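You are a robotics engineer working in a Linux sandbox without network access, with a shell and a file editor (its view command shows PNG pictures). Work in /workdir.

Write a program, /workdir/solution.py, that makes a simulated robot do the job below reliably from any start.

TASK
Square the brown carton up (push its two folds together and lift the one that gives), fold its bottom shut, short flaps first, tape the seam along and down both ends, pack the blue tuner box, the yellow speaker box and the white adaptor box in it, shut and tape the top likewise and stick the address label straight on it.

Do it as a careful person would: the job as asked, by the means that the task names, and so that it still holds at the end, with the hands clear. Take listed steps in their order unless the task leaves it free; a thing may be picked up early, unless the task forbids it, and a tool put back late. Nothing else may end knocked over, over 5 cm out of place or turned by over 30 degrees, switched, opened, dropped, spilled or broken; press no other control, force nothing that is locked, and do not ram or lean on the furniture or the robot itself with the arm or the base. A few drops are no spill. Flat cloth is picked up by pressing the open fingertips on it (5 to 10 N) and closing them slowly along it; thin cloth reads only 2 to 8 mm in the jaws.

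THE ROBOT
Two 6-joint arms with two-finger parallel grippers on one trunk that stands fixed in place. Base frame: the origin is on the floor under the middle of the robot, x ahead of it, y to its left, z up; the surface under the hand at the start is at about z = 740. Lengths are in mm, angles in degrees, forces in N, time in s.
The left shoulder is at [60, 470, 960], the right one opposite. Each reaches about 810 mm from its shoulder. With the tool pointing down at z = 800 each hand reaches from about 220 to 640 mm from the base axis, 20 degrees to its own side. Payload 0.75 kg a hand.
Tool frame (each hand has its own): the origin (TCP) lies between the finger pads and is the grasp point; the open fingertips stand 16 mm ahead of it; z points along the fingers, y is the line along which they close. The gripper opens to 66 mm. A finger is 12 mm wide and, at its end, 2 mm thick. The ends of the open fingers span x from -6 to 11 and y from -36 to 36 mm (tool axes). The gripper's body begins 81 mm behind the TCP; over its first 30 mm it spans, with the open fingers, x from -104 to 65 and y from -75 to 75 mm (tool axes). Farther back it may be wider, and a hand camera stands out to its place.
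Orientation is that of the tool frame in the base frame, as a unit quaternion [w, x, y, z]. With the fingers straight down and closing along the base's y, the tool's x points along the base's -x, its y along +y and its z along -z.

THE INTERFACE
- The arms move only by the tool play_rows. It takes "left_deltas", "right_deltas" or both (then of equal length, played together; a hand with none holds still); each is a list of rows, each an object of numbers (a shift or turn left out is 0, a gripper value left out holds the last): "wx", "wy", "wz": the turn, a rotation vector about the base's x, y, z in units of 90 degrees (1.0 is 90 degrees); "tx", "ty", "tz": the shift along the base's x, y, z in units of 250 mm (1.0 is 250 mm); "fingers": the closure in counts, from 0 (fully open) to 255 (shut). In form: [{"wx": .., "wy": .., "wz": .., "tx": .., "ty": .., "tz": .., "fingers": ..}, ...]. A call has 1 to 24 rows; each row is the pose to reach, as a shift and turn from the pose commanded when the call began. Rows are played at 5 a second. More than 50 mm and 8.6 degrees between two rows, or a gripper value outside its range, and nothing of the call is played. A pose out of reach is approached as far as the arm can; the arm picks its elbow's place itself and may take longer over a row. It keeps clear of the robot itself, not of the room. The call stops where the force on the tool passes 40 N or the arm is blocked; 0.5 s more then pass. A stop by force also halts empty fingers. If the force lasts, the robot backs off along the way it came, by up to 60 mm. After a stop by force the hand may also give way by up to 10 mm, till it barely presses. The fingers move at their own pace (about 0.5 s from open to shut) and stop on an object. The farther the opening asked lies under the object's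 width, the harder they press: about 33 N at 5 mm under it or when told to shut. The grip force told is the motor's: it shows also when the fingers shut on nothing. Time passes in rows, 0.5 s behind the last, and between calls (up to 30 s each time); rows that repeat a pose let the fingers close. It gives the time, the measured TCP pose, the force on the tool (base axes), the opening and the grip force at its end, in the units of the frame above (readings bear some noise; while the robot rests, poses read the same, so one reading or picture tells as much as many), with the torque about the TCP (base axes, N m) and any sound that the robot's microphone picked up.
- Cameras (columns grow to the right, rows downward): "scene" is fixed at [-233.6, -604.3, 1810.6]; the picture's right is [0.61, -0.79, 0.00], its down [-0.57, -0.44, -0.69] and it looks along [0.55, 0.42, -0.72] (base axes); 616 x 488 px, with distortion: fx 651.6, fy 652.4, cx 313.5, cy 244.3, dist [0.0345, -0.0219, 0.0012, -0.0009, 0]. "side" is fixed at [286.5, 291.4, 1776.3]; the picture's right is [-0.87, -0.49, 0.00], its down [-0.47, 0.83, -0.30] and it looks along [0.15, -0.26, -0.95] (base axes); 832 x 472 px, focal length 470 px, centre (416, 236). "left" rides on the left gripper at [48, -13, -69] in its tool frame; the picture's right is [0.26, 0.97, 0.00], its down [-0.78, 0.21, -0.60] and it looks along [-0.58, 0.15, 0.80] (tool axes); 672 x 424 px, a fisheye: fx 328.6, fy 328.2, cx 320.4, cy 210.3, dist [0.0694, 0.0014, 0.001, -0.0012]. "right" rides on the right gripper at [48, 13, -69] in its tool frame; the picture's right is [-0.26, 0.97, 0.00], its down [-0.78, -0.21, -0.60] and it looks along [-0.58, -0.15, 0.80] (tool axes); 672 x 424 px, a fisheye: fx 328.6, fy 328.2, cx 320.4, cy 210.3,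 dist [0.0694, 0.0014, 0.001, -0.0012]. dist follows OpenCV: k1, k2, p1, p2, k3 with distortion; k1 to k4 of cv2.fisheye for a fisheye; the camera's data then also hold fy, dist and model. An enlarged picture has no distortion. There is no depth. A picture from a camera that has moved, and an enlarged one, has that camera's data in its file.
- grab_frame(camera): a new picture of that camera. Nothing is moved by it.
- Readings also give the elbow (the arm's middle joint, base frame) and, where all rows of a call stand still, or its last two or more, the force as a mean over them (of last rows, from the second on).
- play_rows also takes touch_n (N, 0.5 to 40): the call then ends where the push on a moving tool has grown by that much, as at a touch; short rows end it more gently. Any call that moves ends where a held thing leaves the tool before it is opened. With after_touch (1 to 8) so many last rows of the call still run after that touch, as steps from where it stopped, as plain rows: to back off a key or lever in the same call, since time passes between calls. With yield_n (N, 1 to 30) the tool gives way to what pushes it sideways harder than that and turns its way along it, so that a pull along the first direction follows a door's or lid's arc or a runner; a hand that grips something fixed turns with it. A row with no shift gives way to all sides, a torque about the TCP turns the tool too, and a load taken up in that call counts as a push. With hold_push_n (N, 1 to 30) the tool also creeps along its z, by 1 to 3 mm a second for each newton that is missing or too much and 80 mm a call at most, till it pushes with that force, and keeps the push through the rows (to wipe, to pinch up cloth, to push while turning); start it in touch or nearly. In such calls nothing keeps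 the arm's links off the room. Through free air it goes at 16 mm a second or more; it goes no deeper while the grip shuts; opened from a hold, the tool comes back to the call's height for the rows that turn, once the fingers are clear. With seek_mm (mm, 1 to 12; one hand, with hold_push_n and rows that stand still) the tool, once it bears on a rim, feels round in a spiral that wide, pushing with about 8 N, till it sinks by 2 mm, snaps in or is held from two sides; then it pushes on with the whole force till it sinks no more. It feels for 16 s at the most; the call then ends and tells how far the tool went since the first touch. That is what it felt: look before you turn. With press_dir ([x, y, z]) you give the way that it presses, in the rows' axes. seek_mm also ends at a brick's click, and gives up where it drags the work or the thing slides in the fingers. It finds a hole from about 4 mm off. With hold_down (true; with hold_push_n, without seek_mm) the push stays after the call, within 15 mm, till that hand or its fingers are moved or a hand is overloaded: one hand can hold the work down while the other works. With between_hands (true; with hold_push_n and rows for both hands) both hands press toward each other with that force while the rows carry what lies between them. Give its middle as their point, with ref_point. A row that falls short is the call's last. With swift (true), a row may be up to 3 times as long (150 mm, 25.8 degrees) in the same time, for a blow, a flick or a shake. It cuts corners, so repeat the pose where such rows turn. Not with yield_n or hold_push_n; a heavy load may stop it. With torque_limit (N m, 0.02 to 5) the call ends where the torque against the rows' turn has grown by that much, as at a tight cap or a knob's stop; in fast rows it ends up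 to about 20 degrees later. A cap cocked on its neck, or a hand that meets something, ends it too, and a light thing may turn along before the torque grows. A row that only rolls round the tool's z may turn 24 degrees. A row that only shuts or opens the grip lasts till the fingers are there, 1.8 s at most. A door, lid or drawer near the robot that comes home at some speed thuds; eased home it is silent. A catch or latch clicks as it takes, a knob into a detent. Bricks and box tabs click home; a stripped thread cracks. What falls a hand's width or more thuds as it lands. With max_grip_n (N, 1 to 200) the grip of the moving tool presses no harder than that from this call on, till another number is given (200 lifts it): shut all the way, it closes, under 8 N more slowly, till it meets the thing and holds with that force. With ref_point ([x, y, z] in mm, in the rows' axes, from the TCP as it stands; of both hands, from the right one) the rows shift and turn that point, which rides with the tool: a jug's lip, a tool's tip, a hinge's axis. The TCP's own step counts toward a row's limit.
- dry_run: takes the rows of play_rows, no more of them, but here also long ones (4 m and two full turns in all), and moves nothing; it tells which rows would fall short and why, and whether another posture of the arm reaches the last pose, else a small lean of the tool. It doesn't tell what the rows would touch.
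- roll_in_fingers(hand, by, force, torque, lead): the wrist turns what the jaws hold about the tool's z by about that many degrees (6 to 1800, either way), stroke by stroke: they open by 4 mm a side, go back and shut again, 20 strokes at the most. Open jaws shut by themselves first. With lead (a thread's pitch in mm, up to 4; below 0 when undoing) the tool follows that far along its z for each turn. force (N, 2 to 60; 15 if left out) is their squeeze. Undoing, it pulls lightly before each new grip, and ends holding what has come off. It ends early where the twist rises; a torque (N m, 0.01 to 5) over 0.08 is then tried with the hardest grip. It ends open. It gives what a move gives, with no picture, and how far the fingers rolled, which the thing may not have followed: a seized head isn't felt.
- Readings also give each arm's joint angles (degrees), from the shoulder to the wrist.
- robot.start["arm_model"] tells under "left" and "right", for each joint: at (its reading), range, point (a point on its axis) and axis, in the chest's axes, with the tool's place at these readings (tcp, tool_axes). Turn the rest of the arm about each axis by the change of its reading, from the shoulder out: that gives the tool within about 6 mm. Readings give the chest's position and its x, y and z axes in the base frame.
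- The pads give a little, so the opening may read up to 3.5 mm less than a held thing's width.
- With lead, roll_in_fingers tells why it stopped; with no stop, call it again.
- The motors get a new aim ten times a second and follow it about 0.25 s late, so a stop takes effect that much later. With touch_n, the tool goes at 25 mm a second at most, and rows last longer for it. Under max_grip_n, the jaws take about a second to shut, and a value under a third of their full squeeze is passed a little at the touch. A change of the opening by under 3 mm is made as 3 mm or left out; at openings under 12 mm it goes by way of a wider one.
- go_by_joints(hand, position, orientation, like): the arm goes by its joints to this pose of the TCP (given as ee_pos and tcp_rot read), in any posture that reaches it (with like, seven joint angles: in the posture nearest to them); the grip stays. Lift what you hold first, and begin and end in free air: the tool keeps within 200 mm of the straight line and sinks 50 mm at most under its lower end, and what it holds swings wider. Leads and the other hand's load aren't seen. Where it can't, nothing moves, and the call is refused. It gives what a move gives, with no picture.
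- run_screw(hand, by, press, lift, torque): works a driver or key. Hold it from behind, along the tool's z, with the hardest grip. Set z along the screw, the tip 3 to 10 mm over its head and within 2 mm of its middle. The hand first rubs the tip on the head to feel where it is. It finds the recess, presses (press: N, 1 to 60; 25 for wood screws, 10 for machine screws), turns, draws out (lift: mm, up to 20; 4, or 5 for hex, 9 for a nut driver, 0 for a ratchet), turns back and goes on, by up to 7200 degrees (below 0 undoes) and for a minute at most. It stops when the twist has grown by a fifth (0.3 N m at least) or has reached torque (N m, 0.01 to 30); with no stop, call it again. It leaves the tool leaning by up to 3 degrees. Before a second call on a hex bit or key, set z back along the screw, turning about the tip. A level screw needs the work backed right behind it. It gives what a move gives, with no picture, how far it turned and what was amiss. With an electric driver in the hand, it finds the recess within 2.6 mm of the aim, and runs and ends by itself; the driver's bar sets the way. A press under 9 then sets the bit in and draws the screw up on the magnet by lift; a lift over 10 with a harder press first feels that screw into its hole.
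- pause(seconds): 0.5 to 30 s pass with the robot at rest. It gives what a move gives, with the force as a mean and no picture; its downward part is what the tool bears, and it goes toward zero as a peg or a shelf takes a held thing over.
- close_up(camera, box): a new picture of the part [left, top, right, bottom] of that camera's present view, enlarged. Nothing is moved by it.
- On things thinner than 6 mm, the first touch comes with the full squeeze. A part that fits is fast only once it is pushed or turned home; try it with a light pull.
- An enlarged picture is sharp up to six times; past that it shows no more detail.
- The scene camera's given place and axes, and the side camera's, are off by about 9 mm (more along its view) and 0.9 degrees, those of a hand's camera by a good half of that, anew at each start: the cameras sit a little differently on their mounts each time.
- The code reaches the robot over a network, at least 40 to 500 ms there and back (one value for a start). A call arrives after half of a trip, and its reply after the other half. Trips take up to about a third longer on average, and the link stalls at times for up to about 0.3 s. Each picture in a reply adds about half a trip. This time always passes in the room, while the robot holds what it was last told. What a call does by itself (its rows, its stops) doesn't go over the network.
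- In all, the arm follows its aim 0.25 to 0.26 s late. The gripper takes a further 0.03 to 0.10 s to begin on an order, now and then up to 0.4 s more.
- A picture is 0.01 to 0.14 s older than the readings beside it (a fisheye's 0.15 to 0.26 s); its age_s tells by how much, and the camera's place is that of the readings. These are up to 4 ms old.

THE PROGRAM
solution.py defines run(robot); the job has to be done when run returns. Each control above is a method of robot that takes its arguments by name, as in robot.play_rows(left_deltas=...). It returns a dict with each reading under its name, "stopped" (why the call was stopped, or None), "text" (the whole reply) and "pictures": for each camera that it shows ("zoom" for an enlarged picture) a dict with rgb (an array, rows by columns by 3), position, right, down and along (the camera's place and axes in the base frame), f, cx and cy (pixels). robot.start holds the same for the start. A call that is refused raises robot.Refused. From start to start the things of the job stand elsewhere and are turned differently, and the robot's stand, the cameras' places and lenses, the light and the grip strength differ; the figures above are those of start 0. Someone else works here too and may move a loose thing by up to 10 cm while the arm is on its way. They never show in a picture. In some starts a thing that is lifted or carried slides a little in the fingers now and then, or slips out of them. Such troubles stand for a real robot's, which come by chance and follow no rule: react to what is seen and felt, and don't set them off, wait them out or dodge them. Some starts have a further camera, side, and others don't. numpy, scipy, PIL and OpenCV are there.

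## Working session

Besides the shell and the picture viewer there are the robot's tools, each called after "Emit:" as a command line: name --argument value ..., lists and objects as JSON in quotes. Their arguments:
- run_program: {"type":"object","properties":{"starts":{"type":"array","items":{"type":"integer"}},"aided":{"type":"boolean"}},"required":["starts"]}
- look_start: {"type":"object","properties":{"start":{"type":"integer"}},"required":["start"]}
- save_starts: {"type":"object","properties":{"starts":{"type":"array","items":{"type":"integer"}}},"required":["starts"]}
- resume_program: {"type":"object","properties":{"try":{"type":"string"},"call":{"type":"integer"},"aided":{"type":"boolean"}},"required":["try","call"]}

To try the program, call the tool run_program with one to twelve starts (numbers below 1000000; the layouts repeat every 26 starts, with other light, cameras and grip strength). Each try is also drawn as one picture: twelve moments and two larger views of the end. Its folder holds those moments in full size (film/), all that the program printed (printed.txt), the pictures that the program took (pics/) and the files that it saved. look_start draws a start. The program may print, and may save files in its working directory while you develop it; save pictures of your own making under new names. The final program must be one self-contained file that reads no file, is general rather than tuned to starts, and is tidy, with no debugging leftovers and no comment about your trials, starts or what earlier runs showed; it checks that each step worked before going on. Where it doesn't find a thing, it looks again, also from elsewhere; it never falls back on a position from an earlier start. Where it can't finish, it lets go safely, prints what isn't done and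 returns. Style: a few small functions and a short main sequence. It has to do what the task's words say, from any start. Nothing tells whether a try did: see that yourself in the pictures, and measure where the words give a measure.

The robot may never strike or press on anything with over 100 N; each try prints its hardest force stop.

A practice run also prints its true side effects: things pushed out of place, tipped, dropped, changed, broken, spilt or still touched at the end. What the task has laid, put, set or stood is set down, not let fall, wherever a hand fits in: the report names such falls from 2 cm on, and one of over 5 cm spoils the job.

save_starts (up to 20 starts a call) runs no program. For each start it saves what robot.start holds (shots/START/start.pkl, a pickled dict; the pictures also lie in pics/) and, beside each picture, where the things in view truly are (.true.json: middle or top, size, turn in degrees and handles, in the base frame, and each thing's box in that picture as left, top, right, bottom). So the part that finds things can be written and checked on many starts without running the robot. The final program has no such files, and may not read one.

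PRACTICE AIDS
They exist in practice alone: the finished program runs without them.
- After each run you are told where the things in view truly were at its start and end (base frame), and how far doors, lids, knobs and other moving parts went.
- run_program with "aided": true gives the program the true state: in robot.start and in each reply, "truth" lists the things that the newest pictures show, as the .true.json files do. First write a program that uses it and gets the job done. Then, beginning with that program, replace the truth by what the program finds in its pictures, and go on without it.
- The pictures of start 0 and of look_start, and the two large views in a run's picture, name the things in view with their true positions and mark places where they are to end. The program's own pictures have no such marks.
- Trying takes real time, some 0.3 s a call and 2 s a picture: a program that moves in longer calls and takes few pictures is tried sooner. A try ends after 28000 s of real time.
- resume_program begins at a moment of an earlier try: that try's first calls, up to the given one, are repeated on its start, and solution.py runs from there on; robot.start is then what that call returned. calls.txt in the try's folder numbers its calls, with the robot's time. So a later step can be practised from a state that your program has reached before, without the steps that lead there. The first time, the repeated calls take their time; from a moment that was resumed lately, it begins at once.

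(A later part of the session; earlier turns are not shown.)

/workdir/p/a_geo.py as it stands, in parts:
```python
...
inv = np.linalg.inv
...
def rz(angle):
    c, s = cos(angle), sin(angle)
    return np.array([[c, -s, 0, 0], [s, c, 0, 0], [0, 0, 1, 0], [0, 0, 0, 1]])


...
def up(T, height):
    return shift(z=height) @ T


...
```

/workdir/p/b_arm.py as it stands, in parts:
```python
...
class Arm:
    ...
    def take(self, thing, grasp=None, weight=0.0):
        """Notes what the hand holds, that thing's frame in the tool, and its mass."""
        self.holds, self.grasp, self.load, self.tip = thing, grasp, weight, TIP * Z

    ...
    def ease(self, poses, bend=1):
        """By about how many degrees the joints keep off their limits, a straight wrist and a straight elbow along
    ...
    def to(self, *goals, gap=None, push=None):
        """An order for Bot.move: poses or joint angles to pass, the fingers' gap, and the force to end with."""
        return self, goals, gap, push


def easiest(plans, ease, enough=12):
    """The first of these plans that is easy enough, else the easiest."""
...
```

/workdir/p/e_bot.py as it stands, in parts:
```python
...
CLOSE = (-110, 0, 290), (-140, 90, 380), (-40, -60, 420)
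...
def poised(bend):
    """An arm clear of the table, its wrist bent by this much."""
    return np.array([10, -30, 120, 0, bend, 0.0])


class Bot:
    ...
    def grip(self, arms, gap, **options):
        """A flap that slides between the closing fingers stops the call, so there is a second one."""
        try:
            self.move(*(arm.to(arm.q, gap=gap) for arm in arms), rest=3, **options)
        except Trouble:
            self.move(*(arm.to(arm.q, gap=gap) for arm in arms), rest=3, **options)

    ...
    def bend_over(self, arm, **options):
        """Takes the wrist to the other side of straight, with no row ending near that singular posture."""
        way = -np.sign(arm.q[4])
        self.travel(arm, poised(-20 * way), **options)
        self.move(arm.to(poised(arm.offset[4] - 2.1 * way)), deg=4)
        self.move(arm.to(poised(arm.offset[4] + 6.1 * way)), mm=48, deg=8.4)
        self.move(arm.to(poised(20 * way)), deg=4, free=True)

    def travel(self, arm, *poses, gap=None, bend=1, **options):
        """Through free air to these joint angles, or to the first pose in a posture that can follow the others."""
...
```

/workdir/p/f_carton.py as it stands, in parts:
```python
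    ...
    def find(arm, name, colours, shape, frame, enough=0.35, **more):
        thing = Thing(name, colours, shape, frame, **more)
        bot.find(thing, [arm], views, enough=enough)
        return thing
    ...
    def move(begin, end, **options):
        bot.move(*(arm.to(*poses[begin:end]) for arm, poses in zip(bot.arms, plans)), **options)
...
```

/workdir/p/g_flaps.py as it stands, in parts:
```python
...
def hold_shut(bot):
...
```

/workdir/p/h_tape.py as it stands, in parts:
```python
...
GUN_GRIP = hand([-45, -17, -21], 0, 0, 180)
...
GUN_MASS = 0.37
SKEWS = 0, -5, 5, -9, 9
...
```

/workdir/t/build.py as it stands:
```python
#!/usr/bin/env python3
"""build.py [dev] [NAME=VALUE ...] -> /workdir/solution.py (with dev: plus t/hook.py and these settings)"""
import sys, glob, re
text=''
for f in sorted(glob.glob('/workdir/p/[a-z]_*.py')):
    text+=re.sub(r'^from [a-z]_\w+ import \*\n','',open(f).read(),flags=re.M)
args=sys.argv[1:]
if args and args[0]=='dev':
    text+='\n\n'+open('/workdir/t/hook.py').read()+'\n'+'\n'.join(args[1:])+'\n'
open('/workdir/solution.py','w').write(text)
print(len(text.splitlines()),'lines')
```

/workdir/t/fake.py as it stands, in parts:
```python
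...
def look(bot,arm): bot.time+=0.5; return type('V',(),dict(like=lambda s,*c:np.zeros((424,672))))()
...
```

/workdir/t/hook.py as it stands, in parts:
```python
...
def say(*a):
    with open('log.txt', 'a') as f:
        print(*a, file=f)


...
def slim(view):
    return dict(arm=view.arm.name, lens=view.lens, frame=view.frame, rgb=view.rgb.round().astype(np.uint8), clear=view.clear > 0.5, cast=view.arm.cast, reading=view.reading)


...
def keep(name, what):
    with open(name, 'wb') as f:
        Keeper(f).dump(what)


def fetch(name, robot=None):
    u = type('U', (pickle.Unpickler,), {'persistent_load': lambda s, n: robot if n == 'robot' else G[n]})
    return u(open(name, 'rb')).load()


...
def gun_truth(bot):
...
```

```bash
cd /workdir; cat t/hook.py; cat t/x2.py t/guntest.py t/gunview.py t/tapelog.sh t/log.sh t/load.py t/ed.py
```

```text
# ================================================================ development hook
import glob, os, pickle, traceback, time
np.set_printoptions(precision=1, suppress=True, linewidth=250)
FIRST, LAST, GUN_TRUTH, PEEK, SAVE = 0, 99, True, True, True
G = globals()


def say(*a):
    with open('log.txt', 'a') as f:
        print(*a, file=f)


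def ints(v):
    return '[' + ' '.join('%d' % round(x) for x in v) + ']'


def where():
    names = [f.name for f in traceback.extract_stack() if f.filename == where.__code__.co_filename and f.lineno < where.__code__.co_firstlineno - 20]
    return '/'.join([n for n in names if n not in ('move', 'call', 'run', '<genexpr>', '<listcomp>', 'attempt', 'find', 'look_at')][-2:])


class Spy:
    def __init__(self, robot):
        self.robot, self.Refused, self.start, self.calls, self.truth, self.time = robot, robot.Refused, robot.start, 0, {}, 0

    def __getattr__(self, name):
        def f(**kw):
            self.calls += 1
            r = getattr(self.robot, name)(**kw)
            self.time = r.get('time', self.time)
            if r.get('pictures'):
                self.truth.update({t['name']: t for t in r.get('truth', [])})
            else:
                self.truth, self.reply = {}, r
            return r
        return f


call0 = Bot.call
def call(bot, control, arms, **kw):
    n, goals, note = len(bot.heard), [(a.goal(), a.push) for a in arms], ''
    try:
        call0(bot, control, arms, **kw)
    except Trouble as e:
        note = 'STOP ' + str(e)[:190]
        raise
    finally:
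        for a, (T, push) in zip(arms, goals):
            e = between(T, a.at())
            say('  #%d t%.0f %s %s%s tip%s e%s%s gap%.1f q%s%s %s %s' % (bot.robot.calls, bot.robot.time, where(), a.name[0], '' if control == 'play_rows' else ' ' + control,
                ints(put(a.at(), TIP * Z)), ints(e[:3]), ints(e[3:]), a.gap, ints(a.reading + a.offset), ' P' + ints(push) if np.any(push) else '', ','.join(h for h in bot.heard[n:] if h), note))
Bot.call = call


def carton_truth(bot):
    t, c = bot.robot.truth, bot.carton
    P = np.array([v['centre'] for n, v in t.items() if n.startswith('brown carton') and 'centre' in v and ('wall' in n or n == 'brown carton')] +
                 [v['pivot'] for n, v in t.items() if 'flap' in n])
    s = ' wall %s' % ([round(v['now'] if 'back' not in n else 180 - v['now']) for n, v in t.items() if 'wall' in n][:1])
    for e in ('bottom', 'top'):
        s += ' ' + e[0] + ':' + ' '.join('%.0f' % t[k]['now'] if k in t else '-' for n in ('front', 'left', 'back', 'right') for k in ['brown carton %s %s flap' % (n, e)])
    if len(P) < 4:
        return s
    M = put(c.frame, [panel(i, c.angles[0])[:3, 3] * [1, 1, z] for i in range(4) for z in (1, 0, -1)])
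    near = M[norm(P[:, None] - M, axis=2).argmin(1)]
    R = Rotation.align_vectors(P - P.mean(0), near - near.mean(0))[0]
    d = R.apply(c.place() - near.mean(0)) + P.mean(0) - c.place()
    return 'true-est %s rot %s res %.0f' % (ints(d), np.degrees(R.as_rotvec()), np.abs(R.apply(near - near.mean(0)) + P.mean(0) - P).max()) + s


def thing_truth(bot, thing):
    if thing.name == 'carton':
        return carton_truth(bot)
    for n, v in bot.robot.truth.items():
        if thing.name in n and 'feeder' not in n and 'centre' in v:
            return 'true-est %s yaw %.1f tilt %s' % (ints(v['centre'] - thing.place()), wrap(v['yaw'] + 90 * (thing.name == 'label') - yaw_of(thing.frame), 180), v['tilt'])
    return ''


def slim(view):
    return dict(arm=view.arm.name, lens=view.lens, frame=view.frame, rgb=view.rgb.round().astype(np.uint8), clear=view.clear > 0.5, cast=view.arm.cast, reading=view.reading)


class Keeper(pickle.Pickler):
    def persistent_id(self, o):
        if isinstance(o, Spy):
            return 'robot'
        if callable(o) and G.get(getattr(o, '__name__', '')) is o and getattr(o, '__module__', '') == Spy.__module__:
            return o.__name__


def keep(name, what):
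    with open(name, 'wb') as f:
        Keeper(f).dump(what)


def fetch(name, robot=None):
    u = type('U', (pickle.Unpickler,), {'persistent_load': lambda s, n: robot if n == 'robot' else G[n]})
    return u(open(name, 'rb')).load()


locate0 = locate
def locate(thing, views, span, turns, cell, *a, **k):
    r = locate0(thing, views, span, turns, cell, *a, **k)
    SHARES.append('%.2f' % r[2])
    LOCATED[:] = views
    return r
SHARES, LOCATED = [], []

find0 = Bot.find
def find(bot, thing, arms, *a, **k):
    before, t = copy.deepcopy(thing), time.process_time()
    SHARES.clear()
    try:
        return find0(bot, thing, arms, *a, **k)
    finally:
        e = between(before.frame, thing.frame)
        say('FIND #%d %s %s at %s yaw %.1f moved %s%s %s found %s cpu %.1f | %s' % (bot.robot.calls, where(), thing.name, ints(thing.place()), yaw_of(thing.frame), ints(e[:3]), ints(e[3:]),
            ints(thing.angles), ' '.join(SHARES), time.process_time() - t, thing_truth(bot, thing)))
        if SAVE and len(LOCATED) < 5:
            keep('find_%03d.pkl' % bot.robot.calls, dict(before=before, after=thing, views=[slim(v) for v in LOCATED], options=k, truth=bot.robot.truth, where=where()))
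Bot.find = find


def gun_truth(bot):
    g = bot.robot.truth.get('red tape gun')
    if not g:
        return None
    I = inv(bot.right.at())
    c, k = put(I, g['centre']), put(I, g['handles'][0])
    turn = lambda x: rz(x[1]) @ ry(-x[0]) @ rx(180)
    x = least_squares(lambda x: put(turn(x), unit([93.5, 17, 0])) - unit(c - k), [0, 0]).x
    T = pose(c) @ turn(x)
    say('GUN #%d %s tcp in gun %s droop %.1f twist %.1f roller %s (est %s)' % (bot.robot.calls, where(), inv(T)[:3, 3], *x, (T @ ROLLER)[:3, 3], (bot.right.grasp @ ROLLER)[:3, 3]))
    return T


see_gun0 = see_gun_in_hand
def see_gun_in_hand(bot, *a, **k):
    before = bot.right.grasp
    see_gun0(bot, *a, **k)
    view = bot.look(bot.right)
    T = gun_truth(bot)
    if SAVE:
        keep('gun_%03d.pkl' % bot.robot.calls, dict(view=slim(view), before=before, true=T, mount=bot.right.mount, gap=bot.right.gap, where=where()))
    if T is not None:
        say('    roller in carton', put(inv(bot.carton.frame) @ bot.right.at() @ T @ ROLLER, NONE) - TOP * Z)


def peek(bot, p=None, mm=280):
    for cam in ('scene',):
        c = bot.cams[cam]
        v = np.array([c['right'], c['down'], c['along']]) @ ((bot.carton.place() if p is None else p) - c['position'])
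        u, r = v[:2] / v[2] * c['f'] + [c['cx'], c['cy']], mm * c['f'] / v[2]
        h, w = c['shape'][:2]
        box = np.clip([u[0] - r, u[1] - .75 * r, u[0] + r, u[1] + .75 * r], 0, [w, h, w, h]).round().astype(int).tolist()
        try:
            rgb = bot.robot.close_up(camera=cam, box=box)['pictures']['zoom']['rgb']
            cv2.imwrite('peek_%03d.jpg' % bot.robot.calls, rgb[..., ::-1])
        except bot.robot.Refused:
            pass
    say('PEEK #%d %s %s' % (bot.robot.calls, where(), carton_truth(bot)))


def resumed(robot):
    s = robot.start
    if s['time'] < 1:
        return Bot(robot), 0
    mine = np.r_[s['time'] / 5, s['left_joint angles'], s['right_joint angles']]
    known = [(np.abs(mine - np.array(l.split()[2:], float)).sum(), -os.path.getmtime(f), os.path.dirname(f), l.split()[0]) for f in glob.glob('/workdir/runs/*/steps.txt') for l in open(f)]
    off, _, folder, i = min(known)
    bot, robot.calls = fetch('%s/step_%s.pkl' % (folder, i), robot)
    say('RESUMED', folder, i, 'off %.2f' % off)
    return bot, int(i)


def run(robot):
    robot = Spy(robot)
    bot, first = resumed(robot)
    if not first:
        bot.cams = {n: dict({k: np.array(v) for k, v in p.items() if k != 'rgb'}, shape=p['rgb'].shape) for n, p in robot.start['pictures'].items()}
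    for i, step in list(enumerate(STEPS))[first:LAST + 1]:
        say('== %d %s from call %d t %.0f' % (i, step.__name__, robot.calls, robot.time))
        try:
            G.get('attempt', lambda bot, step: step(bot))(bot, step)
        except Exception as e:
            say('FAILED', i, step.__name__, repr(e)[:200], '/'.join('%s:%d' % (f.name, f.lineno) for f in traceback.extract_tb(e.__traceback__)[1:]))
            print('failed in', step.__name__, repr(e)[:100])
            if hasattr(bot, 'carton'):
                peek(bot)
            return
        if PEEK:
            peek(bot)
        r = robot.pause(seconds=0.5)
        keep('step_%d.pkl' % (i + 1), (bot, robot.calls))
        with open('steps.txt', 'a') as f:
            print(i + 1, robot.calls, r['time'] / 5, *r['left_joint angles'], *r['right_joint angles'], file=f)
    say('DONE t %.0f' % robot.time)
roll0 = roll
def roll(bot, *a, **k):
    roll0(bot, *a, **k)
    view = bot.look(bot.right)
    T = gun_truth(bot)
    if T is not None:
        say('    roller in carton', put(inv(bot.carton.frame) @ bot.right.at() @ T @ ROLLER, NONE) - TOP * Z, 'axis', (inv(bot.carton.frame) @ bot.right.at() @ T)[:3, 2] * 57.3, 'wanted', a[-1])
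        keep('gun_%03d.pkl' % bot.robot.calls, dict(view=slim(view), before=bot.right.grasp, true=T, mount=bot.right.mount, gap=bot.right.gap, where=where()))
import sys,time; sys.path.insert(0,'/workdir/t')
from gunview import *
import h_tape
for f in sorted(sum([glob.glob('/workdir/runs/%s*/gun_*.pkl'%a) for a in sys.argv[1:]],[])):
    d=fetch(f[len('/workdir/runs/'):]); v=mkview(d['view'])
    if 'lay' in d['where'] or d['gap']>23: continue
    arm=type('A',(),dict(gap=d['gap'],mount=d['mount'],grasp=about(12*Z,ry(8))@shift(4)@inv(GUN_GRIP)))(); bot=type('B',(),dict(right=arm,look=lambda s,a:v))()
    res=[]; h_tape.fit=lambda *a:(res.append(fit(*a)),res[-1])[1]
    t=time.time()
    try: see_gun_in_hand(bot)
    except Trouble as e: print(f,e); continue
    e=between(arm.grasp@ROLLER,d['true']@ROLLER)
    print(f[14:],'roller true-est',e[:3],e[3:],'x',max(res,key=lambda r:r[1])[0],' '.join('%.2f'%r[1] for r in res),'%.1fs'%(time.time()-t))
import sys; sys.path.insert(0,'/workdir/t')
from load import *
def mkview(d):
    v=View.__new__(View); v.lens=d['lens']; v.frame=d['frame']; v.rgb=d['rgb'].astype(np.float32); v.clear=d['clear'].astype(np.float32)
    v.arm=type('A',(),{'cast':d['cast']})(); v.reading=d['reading']; return v
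def draw(img,v,solid,col):
    for b in solid:
        for i,j in EDGES:
            P=v.project(np.linspace(b[i],b[j],12))
            if np.abs(P).max()<3000: cv2.polylines(img,[P.round().astype(np.int32)],False,col,1)
if __name__=='__main__':
    ims=[]
    for f in sorted(glob.glob('/workdir/runs/%s*/gun_*.pkl'%sys.argv[1])):
        d=fetch(f[len('/workdir/runs/'):]); v=mkview(d['view']); img=d['view']['rgb'].copy()
        if len(sys.argv)>2: draw(img,v,put(inv(d['mount'])@d['true'],GUN),(0,255,0))
        ims.append(img)
    while len(ims)%3: ims.append(ims[0]*0)
    cv2.imwrite('/tmp/m.png',np.vstack([np.hstack(ims[i:i+3]) for i in range(0,len(ims),3)])[...,::-1])
#!/bin/bash
# tapelog.sh RUNDIR: one line per roll
python3 - "$@" <<'P'
import sys,re,glob
for d in sorted(sum([glob.glob('/workdir/runs/'+a+'*') for a in sys.argv[1:]],[])):
    print('==',d[14:]); last=''
    for l in open(d+'/log.txt'):
        if l.startswith('  #'):
            m=re.match(r'  #(\d+) t\d+ (\S+) (\w) tip\S+ \S+ \S+ (e.*?\]\[.*?\]) gap(\S+) q\[.*?\]( P\[.*?\])? (.*)',l)
            if m: last='#%s %s %s g%s %s'%(m[1],m[2].replace('tape_','').replace('/roll','')[:9],m[4],m[5],m[7].strip())
            if 'hold_shut' in l or ('tape_top' in l and ' l ' in l and 'P[' in l): print(last)
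        elif l.startswith('GUN'):
            m=re.search(r'gun \[(.*?)\] droop (\S+) twist (\S+) roller \[(.*?)\] \(est \[(.*?)\]',l); import numpy as np
            a,b,c=(np.array(m[i].split(),float) for i in (1,4,5)); gun='x%.0f z%.0f d%.0f tw%.0f'%(a[0],a[2],float(m[2]),float(m[3])); err=' '.join('%.0f'%v for v in b-c)
        elif 'roller in carton' in l:
            m=re.search(r'carton \[(.*?)\]',l); w=re.search(r'wanted \((.*)\)',l)
            print(last if w else last[:14]+' SEE err '+err,'|',gun,'| at',' '.join('%.0f'%float(v) for v in m[1].split()),'/',w[1].replace(',','') if w else '')
P
#!/bin/bash
# log.sh RUN [pattern] [width] [from step]: the key lines of each start's log
for d in /workdir/runs/$1*; do echo "=== $(basename $d)"; sed -n "/^== ${4:-0} /,\$p;" $d/log.txt | grep -E "${2:-FIND|FAILED|STOP|DONE|RETRY}" | grep -v take_stock | sed -e 's/ cpu [0-9.]*//' -e 's/see_carton carton at/C/' -e 's/ rot \[[^]]*\] res [0-9]*//' -e 's/^FIND //' -e 's/ t:.*//' -e 's/; the commanded.*//' -e 's/ q\[[^]]*\]//' -e 's/fold_//g' -e 's/true-est/te/' -e 's/moved/mv/' -e 's/found/f/' -e 's/^  //' | cut -c1-${3:-170}; done
"""Offline access to a pickled bot: from load import *; bot = state('057_start10', 2)"""
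import sys, glob, os, pickle, importlib
os.environ['OMP_NUM_THREADS']='1'
sys.path.insert(0,'/workdir/p')
MODS=[importlib.import_module(os.path.basename(f)[:-3]) for f in sorted(glob.glob('/workdir/p/[a-z]_*.py'))]
globals().update({k:v for k,v in vars(MODS[-1]).items() if not k.startswith('__')})
np.set_printoptions(precision=1,suppress=True,linewidth=200)
class U(pickle.Unpickler):
    def persistent_load(s,n): return None if n=='robot' else globals()[n]
    def find_class(s,m,n):
        return globals()[n] if n in ('Bot','Arm','Thing','View') else super().find_class(m,n)
def fetch(p): return U(open('/workdir/runs/'+p,'rb')).load()
def state(run,i): return fetch('%s/step_%d.pkl'%(run,i))[0]
def trace(arm,poses,bend=1):
    q=np.array([0,0,90,0,90*bend,0.]); 
    for T in poses:
        for s in (np.linspace(0,1,9)[1:] if T is not poses[0] else [1]):
            n=arm.ik(blend(arm.fk(q),T,s) if s<1 else T,q); q=q if n is None else n
        print('  far%.0f'%norm(put(T,-HAND*Z)-arm.shoulder) if n is None else '  '+str(q.round().astype(int)), put(T,TIP*Z))
def sub(f,a,b,n=1):
    f='/workdir/'+(f if '/' in f else [p for p in __import__('glob').glob('p/'+f+'_*.py',root_dir='/workdir')][0])
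    s=open(f).read(); assert s.count(a)>=1,(f,a); assert n==0 or s.count(a)==n,(f,a,s.count(a)); open(f,'w').write(s.replace(a,b))
def func(f,name,text):
    import re
    f='/workdir/'+(f if '/' in f else [p for p in __import__('glob').glob('p/'+f+'_*.py',root_dir='/workdir')][0])
    s=open(f).read(); m=re.search(r'^( *)def %s\(.*?\n(?=\n*(?:\1[^ \n]|[^ \n]|\Z))'%name,s,re.S|re.M); assert m,name
    open(f,'w').write(s[:m.start()]+text.strip('\n')+'\n'+s[m.end():])
```

```bash
cd /workdir; for s in 7 3 9 21; do echo == $s; sed -n '/^== 6 /,/tape_first_end\/roll/p' runs/063_start$s/log.txt | grep -E "take_gun|GUN|bend_over" | cut -c1-200; done; ls runs/06[123]*/gun_*.pkl | wc -l
```

```text
== 7
  #163 t423 take_gun/travel r tip[349 -485 971] e[0 -1 -2][0 0 0] gap65.9 q[-9 -9 114 8 78 -7]  
FIND #164 tape/take_gun tape gun at [413 -475 777] yaw -5.5 moved [-3 2 0][0 0 -1] [] found 0.71 cpu 0.1 | 
  #165 t427 take_gun/travel r tip[365 -488 901] e[0 0 0][0 0 0] gap51.9 q[-6 -2 121 4 63 -97]  
  #166 t431 take_gun/travel r tip[366 -487 846] e[-1 1 0][0 0 0] gap51.9 q[-3 3 127 0 50 -169]  
  #167 t433 tape/take_gun r tip[366 -487 802] e[-1 0 1][0 0 0] gap51.9 q[-3 10 129 0 41 -169]  
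  #168 t435 tape/take_gun r tip[367 -486 756] e[0 1 0][0 0 0] gap51.9 q[-3 18 130 0 32 -169]  
  #169 t437 take_gun/grip r tip[366 -487 756] e[-1 1 0][0 0 1] gap23.5 q[-3 18 130 0 32 -169]  
  #170 t439 tape/take_gun r tip[366 -486 783] e[-1 1 -3][0 0 1] gap21.8 q[-3 13 130 0 37 -169]  
  #171 t444 tape/take_gun r tip[368 -487 1052] e[1 0 -4][0 0 1] gap21.7 q[-3 -9 99 0 91 -169]  
  #172 t448 tape/take_gun r tip[341 -451 1048] e[1 1 -2][0 0 0] gap21.7 q[4 -20 110 0 82 -79]  
  #173 t452 tape/take_gun r tip[315 -424 1040] e[1 1 -1][0 0 0] gap21.7 q[10 -30 120 0 75 1]  
  #174 t457 bend_over/travel r tip[459 -399 1172] e[0 0 -3][0 1 0] gap21.7 q[10 -30 120 2 20 -2]  
  #175 t458 take_gun/bend_over r tip[471 -398 1229] e[0 -1 -3][0 1 0] gap21.7 q[10 -30 120 -2 5 2]  
  #176 t460 take_gun/bend_over r tip[472 -396 1257] e[0 1 -6][0 1 0] gap21.7 q[10 -30 120 0 -3 1]  
  #177 t462 take_gun/bend_over r tip[460 -397 1320] e[1 2 -4][0 1 0] gap21.7 q[10 -30 120 0 -20 0]  
  #178 t465 tape/take_gun r tip[401 -409 1409] e[0 1 -1][0 0 0] gap21.7 q[10 -30 120 0 -48 0]  
  #180 t467 tape/take_gun r tip[382 -413 1425] e[1 0 -2][0 1 0] gap21.7 q[10 -30 120 0 -55 0]  
  #182 t470 tape/take_gun r tip[359 -417 1440] e[0 0 -1][0 0 0] gap21.7 q[10 -30 120 0 -62 0]  
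  #184 t472 tape/take_gun r tip[336 -422 1451] e[1 0 -1][0 0 0] gap21.7 q[10 -30 120 0 -69 0]  
  #186 t474 tape/take_gun r tip[309 -426 1460] e[-1 0 0][0 0 0] gap21.7 q[10 -30 120 0 -76 0]  
  #188 t477 tape/take_gun r tip[283 -430 1464] e[-1 1 0][0 0 0] gap21.7 q[10 -30 120 0 -83 0]  
  #190 t482 tape/take_gun r tip[458 -399 1324] e[-1 1 0][0 0 0] gap21.7 q[11 -30 120 2 -20 -2]  
GUN #192 tape/take_gun tcp in gun [-59.7 -18.3  -4.3] droop 33.2 twist 0.4 roller [169.7  34.8 103.2] (est [183.6  35.  -32.5])
GUN #195 tape/tape_first_end tcp in gun [-55.6 -19.2  -3.1] droop 33.2 twist 0.4 roller [165.6  33.9 102. ] (est [183.6  35.  -32.5])
== 3
  #164 t381 take_gun/travel r tip[388 -484 976] e[1 -2 -1][0 0 0] gap66.0 q[-8 -3 106 8 79 -5]  
FIND #165 tape/take_gun tape gun at [454 -478 777] yaw -4.7 moved [-2 -2 0][0 0 -2] [] found 0.75 cpu 0.1 | 
  #166 t385 take_gun/travel r tip[404 -488 904] e[0 1 1][0 0 0] gap51.9 q[-5 4 113 4 64 -96]  
  #167 t388 take_gun/travel r tip[408 -489 847] e[0 1 1][0 0 0] gap51.9 q[-3 10 117 0 53 -170]  
  #168 t390 tape/take_gun r tip[407 -489 801] e[0 1 0][0 0 0] gap51.9 q[-3 16 120 0 44 -170]  
  #169 t392 tape/take_gun r tip[408 -489 756] e[1 1 0][0 0 0] gap51.9 q[-3 23 121 0 37 -170]  
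  #170 t394 take_gun/grip r tip[408 -490 755] e[0 1 -1][0 0 1] gap23.5 q[-3 23 121 0 36 -170]  
  #171 t395 tape/take_gun r tip[407 -489 785] e[-1 1 -1][0 0 1] gap22.0 q[-3 18 120 0 42 -170]  
  #172 t400 tape/take_gun r tip[407 -491 1054] e[-1 0 -2][0 0 0] gap21.8 q[-3 -2 90 0 92 -170]  
  #173 t404 tape/take_gun r tip[359 -451 1053] e[0 -1 -2][0 0 0] gap21.8 q[4 -17 106 0 83 -80]  
  #174 t408 tape/take_gun r tip[314 -425 1040] e[1 0 0][0 0 0] gap21.8 q[10 -30 120 0 75 0]  
  #175 t412 bend_over/travel r tip[458 -400 1173] e[-1 0 -2][0 1 0] gap21.8 q[10 -30 120 1 21 -1]  
  #176 t414 take_gun/bend_over r tip[471 -396 1239] e[-1 1 -3][0 1 0] gap22.0 q[10 -30 120 -5 2 5]  
  #177 t415 take_gun/bend_over r tip[470 -395 1270] e[-1 2 -3][0 1 0] gap22.0 q[10 -30 120 -3 -5 4]  
  #178 t417 take_gun/bend_over r tip[458 -400 1324] e[-1 0 0][0 0 0] gap22.0 q[10 -30 120 0 -20 0]  
  #179 t419 tape/take_gun r tip[400 -409 1410] e[-1 0 -1][0 0 0] gap22.0 q[10 -30 120 0 -48 0]  
  #181 t421 tape/take_gun r tip[380 -412 1426] e[-1 1 -1][0 0 0] gap21.8 q[10 -30 120 0 -55 0]  
  #183 t423 tape/take_gun r tip[358 -416 1440] e[-1 1 -1][0 0 0] gap21.8 q[10 -30 120 0 -62 0]  
  #185 t425 tape/take_gun r tip[334 -421 1451] e[-1 0 -1][0 0 0] gap21.8 q[10 -30 120 0 -69 0]  
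  #187 t426 tape/take_gun r tip[309 -425 1459] e[-2 1 -1][0 0 0] gap21.8 q[10 -30 120 0 -76 0]  
  #189 t428 tape/take_gun r tip[282 -430 1464] e[-2 0 -1][0 0 0] gap21.8 q[10 -30 120 0 -83 0]  
  #191 t433 tape/take_gun r tip[457 -398 1325] e[-2 1 1][0 0 0] gap21.8 q[10 -30 120 0 -20 0]  
GUN #193 tape/take_gun tcp in gun [-44.7 -10.   -4. ] droop -19.1 twist -0.5 roller [171.8  40.6 -66.3] (est [183.6  35.  -32.5])
GUN #196 tape/tape_first_end tcp in gun [-44.   -5.1   1.3] droop -18.9 twist -0.6 roller [173.2  45.2 -60.3] (est [174.8  35.4 -64.9])
== 9
  #161 t402 take_gun/travel r tip[437 -369 967] e[-2 -1 0][0 0 0] gap65.9 q[15 10 92 1 82 -1]  
FIND #162 tape/take_gun tape gun at [501 -366 777] yaw -7.6 moved [0 3 0][0 0 0] [] found 0.74 cpu 0.1 | 
  #163 t406 take_gun/travel r tip[453 -374 898] e[1 -2 0][0 0 0] gap52.1 q[14 15 99 0 68 -89]  
  #164 t410 take_gun/travel r tip[454 -379 844] e[0 -2 -2][0 0 0] gap52.1 q[13 19 104 0 57 -159]  
  #165 t412 tape/take_gun r tip[455 -380 800] e[1 -3 -1][0 0 0] gap52.1 q[13 24 106 0 50 -160]  
  #166 t414 tape/take_gun r tip[454 -380 756] e[0 -3 0][0 0 0] gap52.1 q[13 29 108 0 43 -160]  
  #167 t415 take_gun/grip r tip[452 -380 755] e[-1 -3 -1][0 0 0] gap21.6 q[13 30 108 0 43 -160]  
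  #168 t417 tape/take_gun r tip[453 -379 785] e[0 -2 -1][0 0 0] gap21.6 q[13 26 107 0 48 -159]  
  #169 t422 tape/take_gun r tip[454 -379 1054] e[0 -1 -2][0 0 0] gap21.6 q[13 9 76 0 95 -159]  
  #170 t426 tape/take_gun r tip[378 -404 1063] e[0 1 0][0 0 0] gap21.6 q[12 -12 100 0 84 -72]  
  #171 t430 tape/take_gun r tip[314 -426 1041] e[0 -1 1][0 0 0] gap21.6 q[10 -30 120 0 75 0]  
  #172 t434 bend_over/travel r tip[458 -401 1174] e[-1 -1 -1][0 1 -1] gap21.6 q[10 -30 120 -2 21 3]  
  #173 t436 take_gun/bend_over r tip[471 -398 1239] e[-1 0 -3][0 1 0] gap21.6 q[10 -30 120 4 3 -4]  
  #174 t437 take_gun/bend_over r tip[470 -399 1271] e[-1 -1 -1][0 1 0] gap21.6 q[10 -30 120 -3 -5 4]  
  #175 t439 take_gun/bend_over r tip[458 -400 1324] e[-1 -1 1][0 0 0] gap21.6 q[10 -30 120 0 -20 0]  
  #176 t442 tape/take_gun r tip[400 -410 1412] e[-1 -1 1][0 0 0] gap21.6 q[10 -30 120 0 -48 0]  
  #178 t444 tape/take_gun r tip[380 -414 1429] e[-1 0 2][0 0 0] gap21.6 q[10 -30 120 0 -55 1]  
  #180 t446 tape/take_gun r tip[360 -418 1441] e[1 0 0][0 1 0] gap21.6 q[10 -30 120 0 -61 0]  
  #182 t448 tape/take_gun r tip[334 -423 1453] e[-1 -1 1][0 0 0] gap21.6 q[10 -30 120 0 -69 0]  
  #184 t450 tape/take_gun r tip[310 -426 1460] e[0 0 0][0 0 0] gap21.6 q[10 -30 120 0 -76 0]  
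  #186 t452 tape/take_gun r tip[285 -429 1465] e[0 1 0][0 0 0] gap21.6 q[10 -30 120 0 -82 0]  
  #188 t457 tape/take_gun r tip[458 -400 1324] e[-1 -1 0][0 0 0] gap21.6 q[10 -30 120 -1 -20 1]  
GUN #190 tape/take_gun tcp in gun [-47.3 -16.2  -5.8] droop -0.5 twist -1.2 roller [186.9  31.9 -10.1] (est [185.2  33.2 -10.1])
GUN #193 tape/tape_first_end tcp in gun [-53.2 -15.4  -6.2] droop 1.5 twist -1.1 roller [193.   32.9  -3.8] (est [192.3  32.8  -3.2])
== 21
  #163 t369 take_gun/travel r tip[427 -494 975] e[1 0 1][0 0 0] gap66.0 q[-8 5 97 8 82 -7]  
FIND #164 tape/take_gun tape gun at [485 -489 777] yaw -2.9 moved [-4 0 0][0 0 -2] [] found 0.81 cpu 0.1 | 
  #165 t372 take_gun/travel r tip[438 -501 900] e[-1 0 -1][0 0 0] gap52.0 q[-7 11 104 4 67 90]  
  #166 t376 take_gun/travel r tip[438 -504 843] e[-1 -1 -3][0 0 0] gap52.0 q[-5 15 110 0 54 169]  
  #167 t378 tape/take_gun r tip[438 -503 801] e[-1 0 0][0 0 0] gap52.0 q[-5 20 112 0 48 169]  
  #168 t379 tape/take_gun r tip[439 -502 755] e[0 1 -1][0 0 0] gap52.0 q[-5 27 113 0 40 168]  
  #169 t381 take_gun/grip r tip[439 -504 755] e[0 0 -1][0 0 -1] gap23.5 q[-5 27 113 0 40 170]  
  #170 t382 tape/take_gun r tip[439 -507 783] e[0 -4 -3][0 0 -1] gap22.0 q[-5 23 113 0 45 170]  
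  #171 t387 tape/take_gun r tip[439 -504 1056] e[0 -1 0][0 0 0] gap21.8 q[-5 4 82 0 93 169]  
  #172 t392 tape/take_gun r tip[375 -455 1058] e[2 -1 -1][0 0 0] gap21.8 q[3 -14 102 0 84 78]  
  #173 t396 tape/take_gun r tip[315 -424 1040] e[1 1 0][0 0 0] gap21.8 q[10 -30 120 0 75 0]  
  #174 t400 bend_over/travel r tip[458 -399 1172] e[-1 1 -4][0 1 0] gap21.8 q[10 -30 120 0 21 0]  
  #175 t402 take_gun/bend_over r tip[471 -396 1231] e[0 1 -3][0 1 0] gap21.8 q[10 -30 120 2 5 -2]  
  #176 t402 take_gun/bend_over r tip[472 -398 1262] e[0 -1 -3][0 1 0] gap21.8 q[10 -30 120 0 -3 1]  
  #177 t404 take_gun/bend_over r tip[458 -398 1323] e[-1 1 0][0 0 0] gap21.8 q[10 -30 120 0 -20 1]  
  #178 t407 tape/take_gun r tip[402 -410 1410] e[0 -1 -1][0 0 0] gap21.8 q[10 -30 120 0 -48 0]  
  #180 t408 tape/take_gun r tip[380 -414 1427] e[-1 0 0][0 0 0] gap21.8 q[10 -30 120 0 -55 0]  
  #182 t410 tape/take_gun r tip[359 -417 1440] e[0 0 -1][0 0 0] gap21.8 q[10 -30 120 0 -62 0]  
  #184 t412 tape/take_gun r tip[336 -421 1451] e[0 1 -1][0 0 0] gap21.8 q[10 -30 120 0 -69 0]  
  #186 t413 tape/take_gun r tip[311 -426 1459] e[1 0 -1][0 0 0] gap22.0 q[10 -30 120 0 -76 0]  
  #188 t415 tape/take_gun r tip[284 -430 1464] e[0 0 -1][0 0 0] gap21.8 q[10 -30 120 0 -83 0]  
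  #190 t419 tape/take_gun r tip[458 -400 1324] e[-1 0 0][0 0 0] gap21.5 q[10 -30 120 -1 -20 2]  
GUN #192 tape/take_gun tcp in gun [-45.3  -9.7   5.2] droop -18.9 twist 0.1 roller [175.2  42.6 -57.1] (est [183.6  35.  -32.5])
GUN #195 tape/tape_first_end tcp in gun [-45.6 -12.5   7. ] droop -17.2 twist -0.2 roller [177.8  39.  -50.4] (est [183.6  35.  -32.5])
139
```

```bash
cd /workdir; cat > /tmp/gv.py <<'E'
import sys; sys.path.insert(0,'/workdir/t')
from gunview import *
ims=[]
for r in ('063_start7','063_start3','063_start9','063_start21','061_start0','061_start10'):
    fs=sorted(glob.glob('/workdir/runs/%s/gun_*.pkl'%r))
    if not fs: continue
    d=fetch(fs[0][len('/workdir/runs/'):]); img=d['view']['rgb'].copy()
    cv2.putText(img,r,(10,20),0,.7,(255,255,0),2); ims.append(cv2.resize(img,None,fx=.7,fy=.7))
while len(ims)%3: ims.append(ims[0]*0)
cv2.imwrite('/tmp/m.png',np.vstack([np.hstack(ims[i:i+3]) for i in range(0,len(ims),3)])[...,::-1])
E
python3 /tmp/gv.py
```

```text
(no output)
```

View /tmp/m.png

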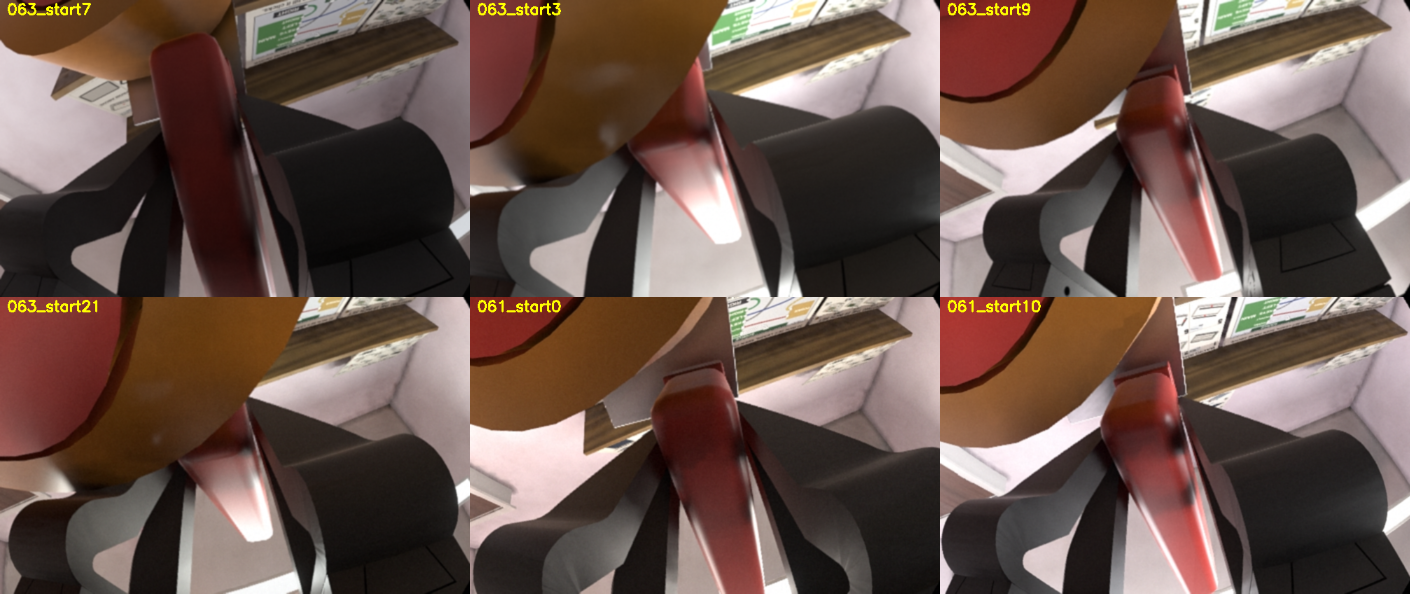

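```bash
cd /workdir; t/tapelog.sh 063_start21 063_start9 | cut -c1-150
```

```text
== 063_start21
#160 hold_shut e[0 0 8][-1 0 0] g66.0 
#161 tape/hold e[0 -4 10][-1 -1 0] g65.5 
#162 tape/hold e[0 -3 4][0 -1 -1] g65.2 
#190 tape/take SEE err -8 8 -25 | x-45 z5 d-19 tw0 | at -247 -217 204 / 
#193 first_end SEE err -6 4 -18 | x-46 z7 d-17 tw-0 | at -17 -173 80 / 
#196 first_end e[-1 1 -3][0 0 0] g21.5  | x-47 z7 d-17 tw0 | at -18 -145 -41 / -150 -40 94
#198 first_end e[0 0 1][0 0 0] g22.0  | x-47 z7 d-17 tw-3 | at -18 -133 -37 / -137 -40 94 3
#200 first_end e[0 0 1][-1 -1 0] g24.8  | x-50 z7 d-15 tw-13 | at -11 -132 -40 / -137 -40 94 15
#202 first_end e[0 0 0][-1 -1 0] g26.0  | x-51 z7 d-14 tw-18 | at -11 -132 -10 / -137 -8 94 19
#204 first_end e[1 0 -2][0 1 0] g21.8  | x-54 z8 d-8 tw-1 | at 10 -137 -17 / -139 -8 92
#206 first_end e[2 -1 0][0 0 0] g21.8  | x-54 z7 d-8 tw-1 | at 11 -128 14 / -127 22 90
#208 first_end e[3 -5 6][0 -2 -1] g21.8 rip | x-55 z7 d-9 tw-0 | at 9 -121 12 / -113 15 90
#210 first_end e[-2 0 6][1 0 0] g21.8 rip | x-55 z6 d-9 tw-1 | at 9 -90 13 / -95 15 90
#212 top e[-3 -1 6][1 0 0] g21.5 rip,rip | x-55 z5 d-9 tw0 | at 4 -4 13 / -10 15 90
#212 top e[-3  SEE err -3 2 -3 | x-55 z5 d-9 tw0 | at 4 -4 13 / 
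#219 tape/top e[1 -1 6][-1 0 1] g0.0 
#220 top e[-3 1 -4][0 1 0] g21.5 rip,rip,rip | x-56 z3 d-8 tw0 | at -4 122 12 / 115 15 86
#222 last_end e[0 0 -1][0 0 0] g21.5  | x-55 z2 d-8 tw0 | at -5 145 15 / 142 14 76
#225 last_end e[1 0 -2][0 1 0] g21.5  | x-54 z0 d-8 tw0 | at -4 144 -11 / 141 -10 40
#225 last_end  SEE err -5 -1 3 | x-54 z0 d-8 tw1 | at -4 146 -11 / 
#229 last_end e[0 0 -2][1 2 0] g22.2  | x-56 z0 d-8 tw3 | at 2 142 -15 / 136 -12 38 -3
#231 last_end e[2 -2 1][1 2 0] g25.5 rip | x-57 z0 d-7 tw15 | at 2 143 -16 / 135 -10 38 -13
#233 last_end e[3 -1 1][1 3 0] g26.5 rip | x-58 z1 d-7 tw18 | at 0 141 -42 / 135 -38 38 -17
#235 last_end e[6 -2 4][0 0 0] g26.8 snap | x-59 z1 d-7 tw18 | at 4 146 -39 / 136 -38 58 -12
#237 last_end e[0 0 -2][0 1 0] g25.0  | x-59 z1 d-6 tw14 | at 6 186 -55 / 142 -36 52
#239 last_end e[0 -1 -2][0 1 0] g24.8  | x-59 z1 d-6 tw12 | at 8 201 -50 / 162 -32 50
#448 hold_shut e[1 1 -2][0 1 0] g66.0 
#449 hold_shut e[-1 0 -2][0 0 0] g66.0 
#450 fold_top_ e[-3 -4 5][0 0 -1] g65.8 
#451 fold_top_ e[-2 -4 5][-1 0 0] g65.8 
#482 tape/take SEE err -9 6 -26 | x-45 z6 d-20 tw-0 | at -252 -215 288 / 
#485 first_end SEE err -12 3 -23 | x-41 z8 d-20 tw-0 | at -24 -170 85 / 
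#488 first_end e[0 0 -1][0 0 0] g21.8  | x-41 z8 d-19 tw-0 | at -24 -149 -33 / -150 -40 94
#490 first_end e[0 -1 2][-1 -1 0] g22.5  | x-44 z8 d-16 tw-5 | at -15 -145 -36 / -137 -40 94 3
#492 first_end e[0 -1 1][-1 -2 0] g25.5  | x-47 z8 d-10 tw-16 | at 4 -141 -41 / -137 -40 94 15
#494 first_end e[-2 1 1][-1 -2 0] g27.2  | x-50 z7 d-6 tw-20 | at 16 -140 -11 / -137 -8 94 19
#496 first_end e[0 0 -2][0 1 0] g21.8  | x-54 z8 d-4 tw-1 | at 26 -139 -16 / -139 -8 92
#498 first_end e[0 0 0][0 0 0] g21.8  | x-55 z7 d-4 tw-1 | at 25 -128 14 / -127 22 90
#500 first_end e[-1 0 6][1 0 0] g21.8 rip | x-54 z7 d-4 tw-1 | at 26 -111 14 / -113 15 90
#502 first_end e[-2 0 6][1 0 0] g21.8 rip | x-55 z7 d-4 tw-1 | at 25 -93 14 / -95 15 90
#504 top e[-2 -2 6][1 0 0] g21.8 rip,rip | x-55 z4 d-4 tw-0 | at 22 -6 14 / -10 15 90
#504 top e[-2  SEE err -2 1 6 | x-55 z4 d-4 tw-0 | at 22 -6 14 / 
#511 tape/top e[1 0 7][-1 0 1] g0.0 
#512 top e[-1 -1 -5][0 1 0] g21.8 rip,rip,rip | x-54 z3 d-4 tw-0 | at 2 118 13 / 115 15 86
#514 last_end e[0 -1 -1][0 1 0] g21.8  | x-54 z2 d-4 tw-0 | at 3 144 16 / 142 14 76
#517 last_end e[-1 -1 -2][0 1 0] g21.8  | x-53 z1 d-4 tw0 | at 1 147 -10 / 141 -10 40
#517 last_end  SEE err -5 -4 4 | x-53 z0 d-4 tw-0 | at 2 145 -8 / 
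#521 last_end e[0 -1 -1][1 1 0] g21.8  | x-53 z0 d-4 tw1 | at 3 136 -7 / 136 -12 38 -3
#523 last_end e[3 -1 1][1 2 0] g24.8 rip | x-55 z0 d-4 tw12 | at 1 137 -9 / 135 -10 38 -13
#525 last_end e[2 -2 1][1 2 0] g26.0 rip | x-56 z0 d-5 tw16 | at -2 138 -38 / 135 -38 38 -17
#527 last_end e[4 -1 3][0 0 -1] g26.0 snap | x-56 z2 d-6 tw16 | at -2 145 -37 / 136 -38 58 -12
#529 last_end e[-1 -1 -1][0 0 0] g24.8  | x-57 z1 d-3 tw12 | at 3 181 -51 / 142 -36 52
#531 last_end e[0 0 0][0 1 0] g24.5  | x-57 z1 d-3 tw12 | at 4 200 -48 / 162 -32 50
== 063_start9
#158 hold_shut e[0 1 -2][0 0 0] g65.9 
#159 tape/hold e[0 -3 11][-1 -1 0] g65.3 
#160 tape/hold e[0 -2 4][0 -1 -1] g65.1 
#188 tape/take SEE err 2 -1 0 | x-47 z-6 d-0 tw-1 | at -246 -280 209 / 
#191 first_end SEE err 1 0 -1 | x-53 z-6 d2 tw-1 | at 8 -176 66 / 
#194 first_end e[0 2 -3][0 0 0] g21.6  | x-54 z-6 d1 tw-1 | at -2 -147 -44 / -150 -40 94
#196 first_end e[1 1 1][-1 -1 0] g21.6 rip | x-55 z-6 d1 tw-2 | at -0 -133 -41 / -137 -40 94 3
#198 first_end e[-2 3 2][-2 -2 0] g24.8  | x-57 z-6 d2 tw-13 | at -0 -131 -42 / -137 -40 94 15
#200 first_end e[1 1 1][-2 -2 0] g25.6 rip | x-57 z-6 d1 tw-16 | at -0 -132 -11 / -137 -8 94 19
#202 first_end e[0 3 0][0 0 0] g21.6  | x-60 z-6 d3 tw-2 | at 7 -140 -16 / -139 -8 92
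#204 first_end e[3 1 1][0 0 0] g21.6  | x-60 z-7 d3 tw-2 | at 7 -132 14 / -127 22 90
#206 first_end e[3 -3 2][-1 -1 0] g21.6 rip | x-60 z-7 d3 tw-2 | at 2 -126 8 / -113 15 90
#208 first_end e[5 -8 3][-2 -3 -1] g22.1  | x-61 z-6 d3 tw-4 | at 1 -127 6 / -95 15 90
#210 top e[13 -11 -4][-5 -5 -1] g27.9  | x-64 z-7 d3 tw-22 | at -2 -126 7 / -10 15 90
#210 top e[13  SEE err 10 -75 4 | x-64 z-7 d3 tw-22 | at -2 -126 7 / 
#217 tape/top e[-1 -2 5][-1 0 0] g0.0 
#218 top e[24 -8 -18][-6 -5 -2] g28.8  | x-72 z-10 d10 tw-23 | at 25 -18 -5 / 115 15 86
#220 last_end e[0 -1 9][0 -1 0] g24.1 rip,rip | x-70 z-9 d10 tw-10 | at 30 101 13 / 142 14 76
#222 last_end e[0 1 9][0 -2 1] g23.1  | x-69 z-9 d10 tw-8 | at 32 108 12 / 141 -10 40
#222 last_end  SEE err 6 -25 8 | x-69 z-9 d10 tw-8 | at 32 108 12 / 
#226 last_end e[6 0 4][-1 -1 0] g22.3  | x-69 z-10 d13 tw-4 | at 20 108 9 / 136 -12 38 -3
#228 last_end e[13 -2 0][-1 0 -1] g21.6  | x-68 z-10 d13 tw-0 | at 19 89 25 / 135 -10 38 -13
#230 last_end e[14 -3 -1][-1 0 -1] g21.6 snap | x-70 z-10 d13 tw-1 | at 18 76 11 / 135 -38 38 -17
#232 last_end e[14 -8 19][-2 -5 -1] g21.6  | x-69 z-10 d13 tw-1 | at 20 63 11 / 136 -38 58 -12
#234 last_end e[2 0 17][-2 -5 1] g23.9 rip | x-70 z-10 d13 tw-11 | at 23 91 11 / 142 -36 52
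#236 last_end e[3 -1 15][-1 -4 0] g24.1 rip | x-70 z-10 d12 tw-11 | at 21 114 11 / 162 -32 50
```

```bash
cd /workdir; cat > t/x3.py <<'E'
def tape(bot):
    right, gun = bot.right, bot.gun
    hold_shut(bot)
    bot.find(gun, [right], offsets=CLOSE, enough=0.35)
    pick = easiest((gun.frame @ GUN_GRIP @ rz(skew) for skew in SKEWS), lambda T: right.ease([up(T, 300), T]), 2)
    bot.travel(right, up(pick, 90), pick, gap=52)
    bot.move(right.to(up(pick, 45)), mm=20, free=True)
    bot.move(right.to(pick), mm=10, rest=1)
    bot.grip([right], 0, max_grip_n=200)
    right.take(gun, inv(GUN_GRIP), GUN_MASS)
    def log(note):
        view = bot.look(right)
        say('NOTE', note, 'gap %.1f force %s' % (right.gap, bot.robot.reply['right_grip_force']))
        T = gun_truth(bot)
        keep('gun_%03d.pkl' % bot.robot.calls, dict(view=slim(view), before=bot.right.grasp, true=T, mount=bot.right.mount, gap=bot.right.gap, where='x3 ' + note))
    log('gripped')
    bot.move(right.to(up(pick, 30)), mm=8)
    bot.move(right.to(up(pick, 300)), mm=14)
    log('lifted')
    bot.move(right.to(poised(75)), deg=5, free=True)
    log('poised')
    bot.bend_over(right, deg=4)
    log('over')
    for f in (20, 14, 10, 7, 5):
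        bot.grip([right], 0, max_grip_n=f)
        log('grip %d' % f)
        bot.move(right.to(right.q), rest=6)
        log('later')
    bot.grip([right], 0, max_grip_n=200)
    log('full')
STEPS = STEPS[:6] + (tape,)
E
python3 t/build.py dev LAST=6 PEEK=False "exec(open('/workdir/t/x3.py').read())"; grep -h "^6 " runs/063_start{7,21,9}/steps.txt | cut -c1-20
```

```text
1683 lines
6 159 82.08 49.2 9.5
6 159 71.5 48.8 11.1
6 157 78.08 44.7 4.5
```

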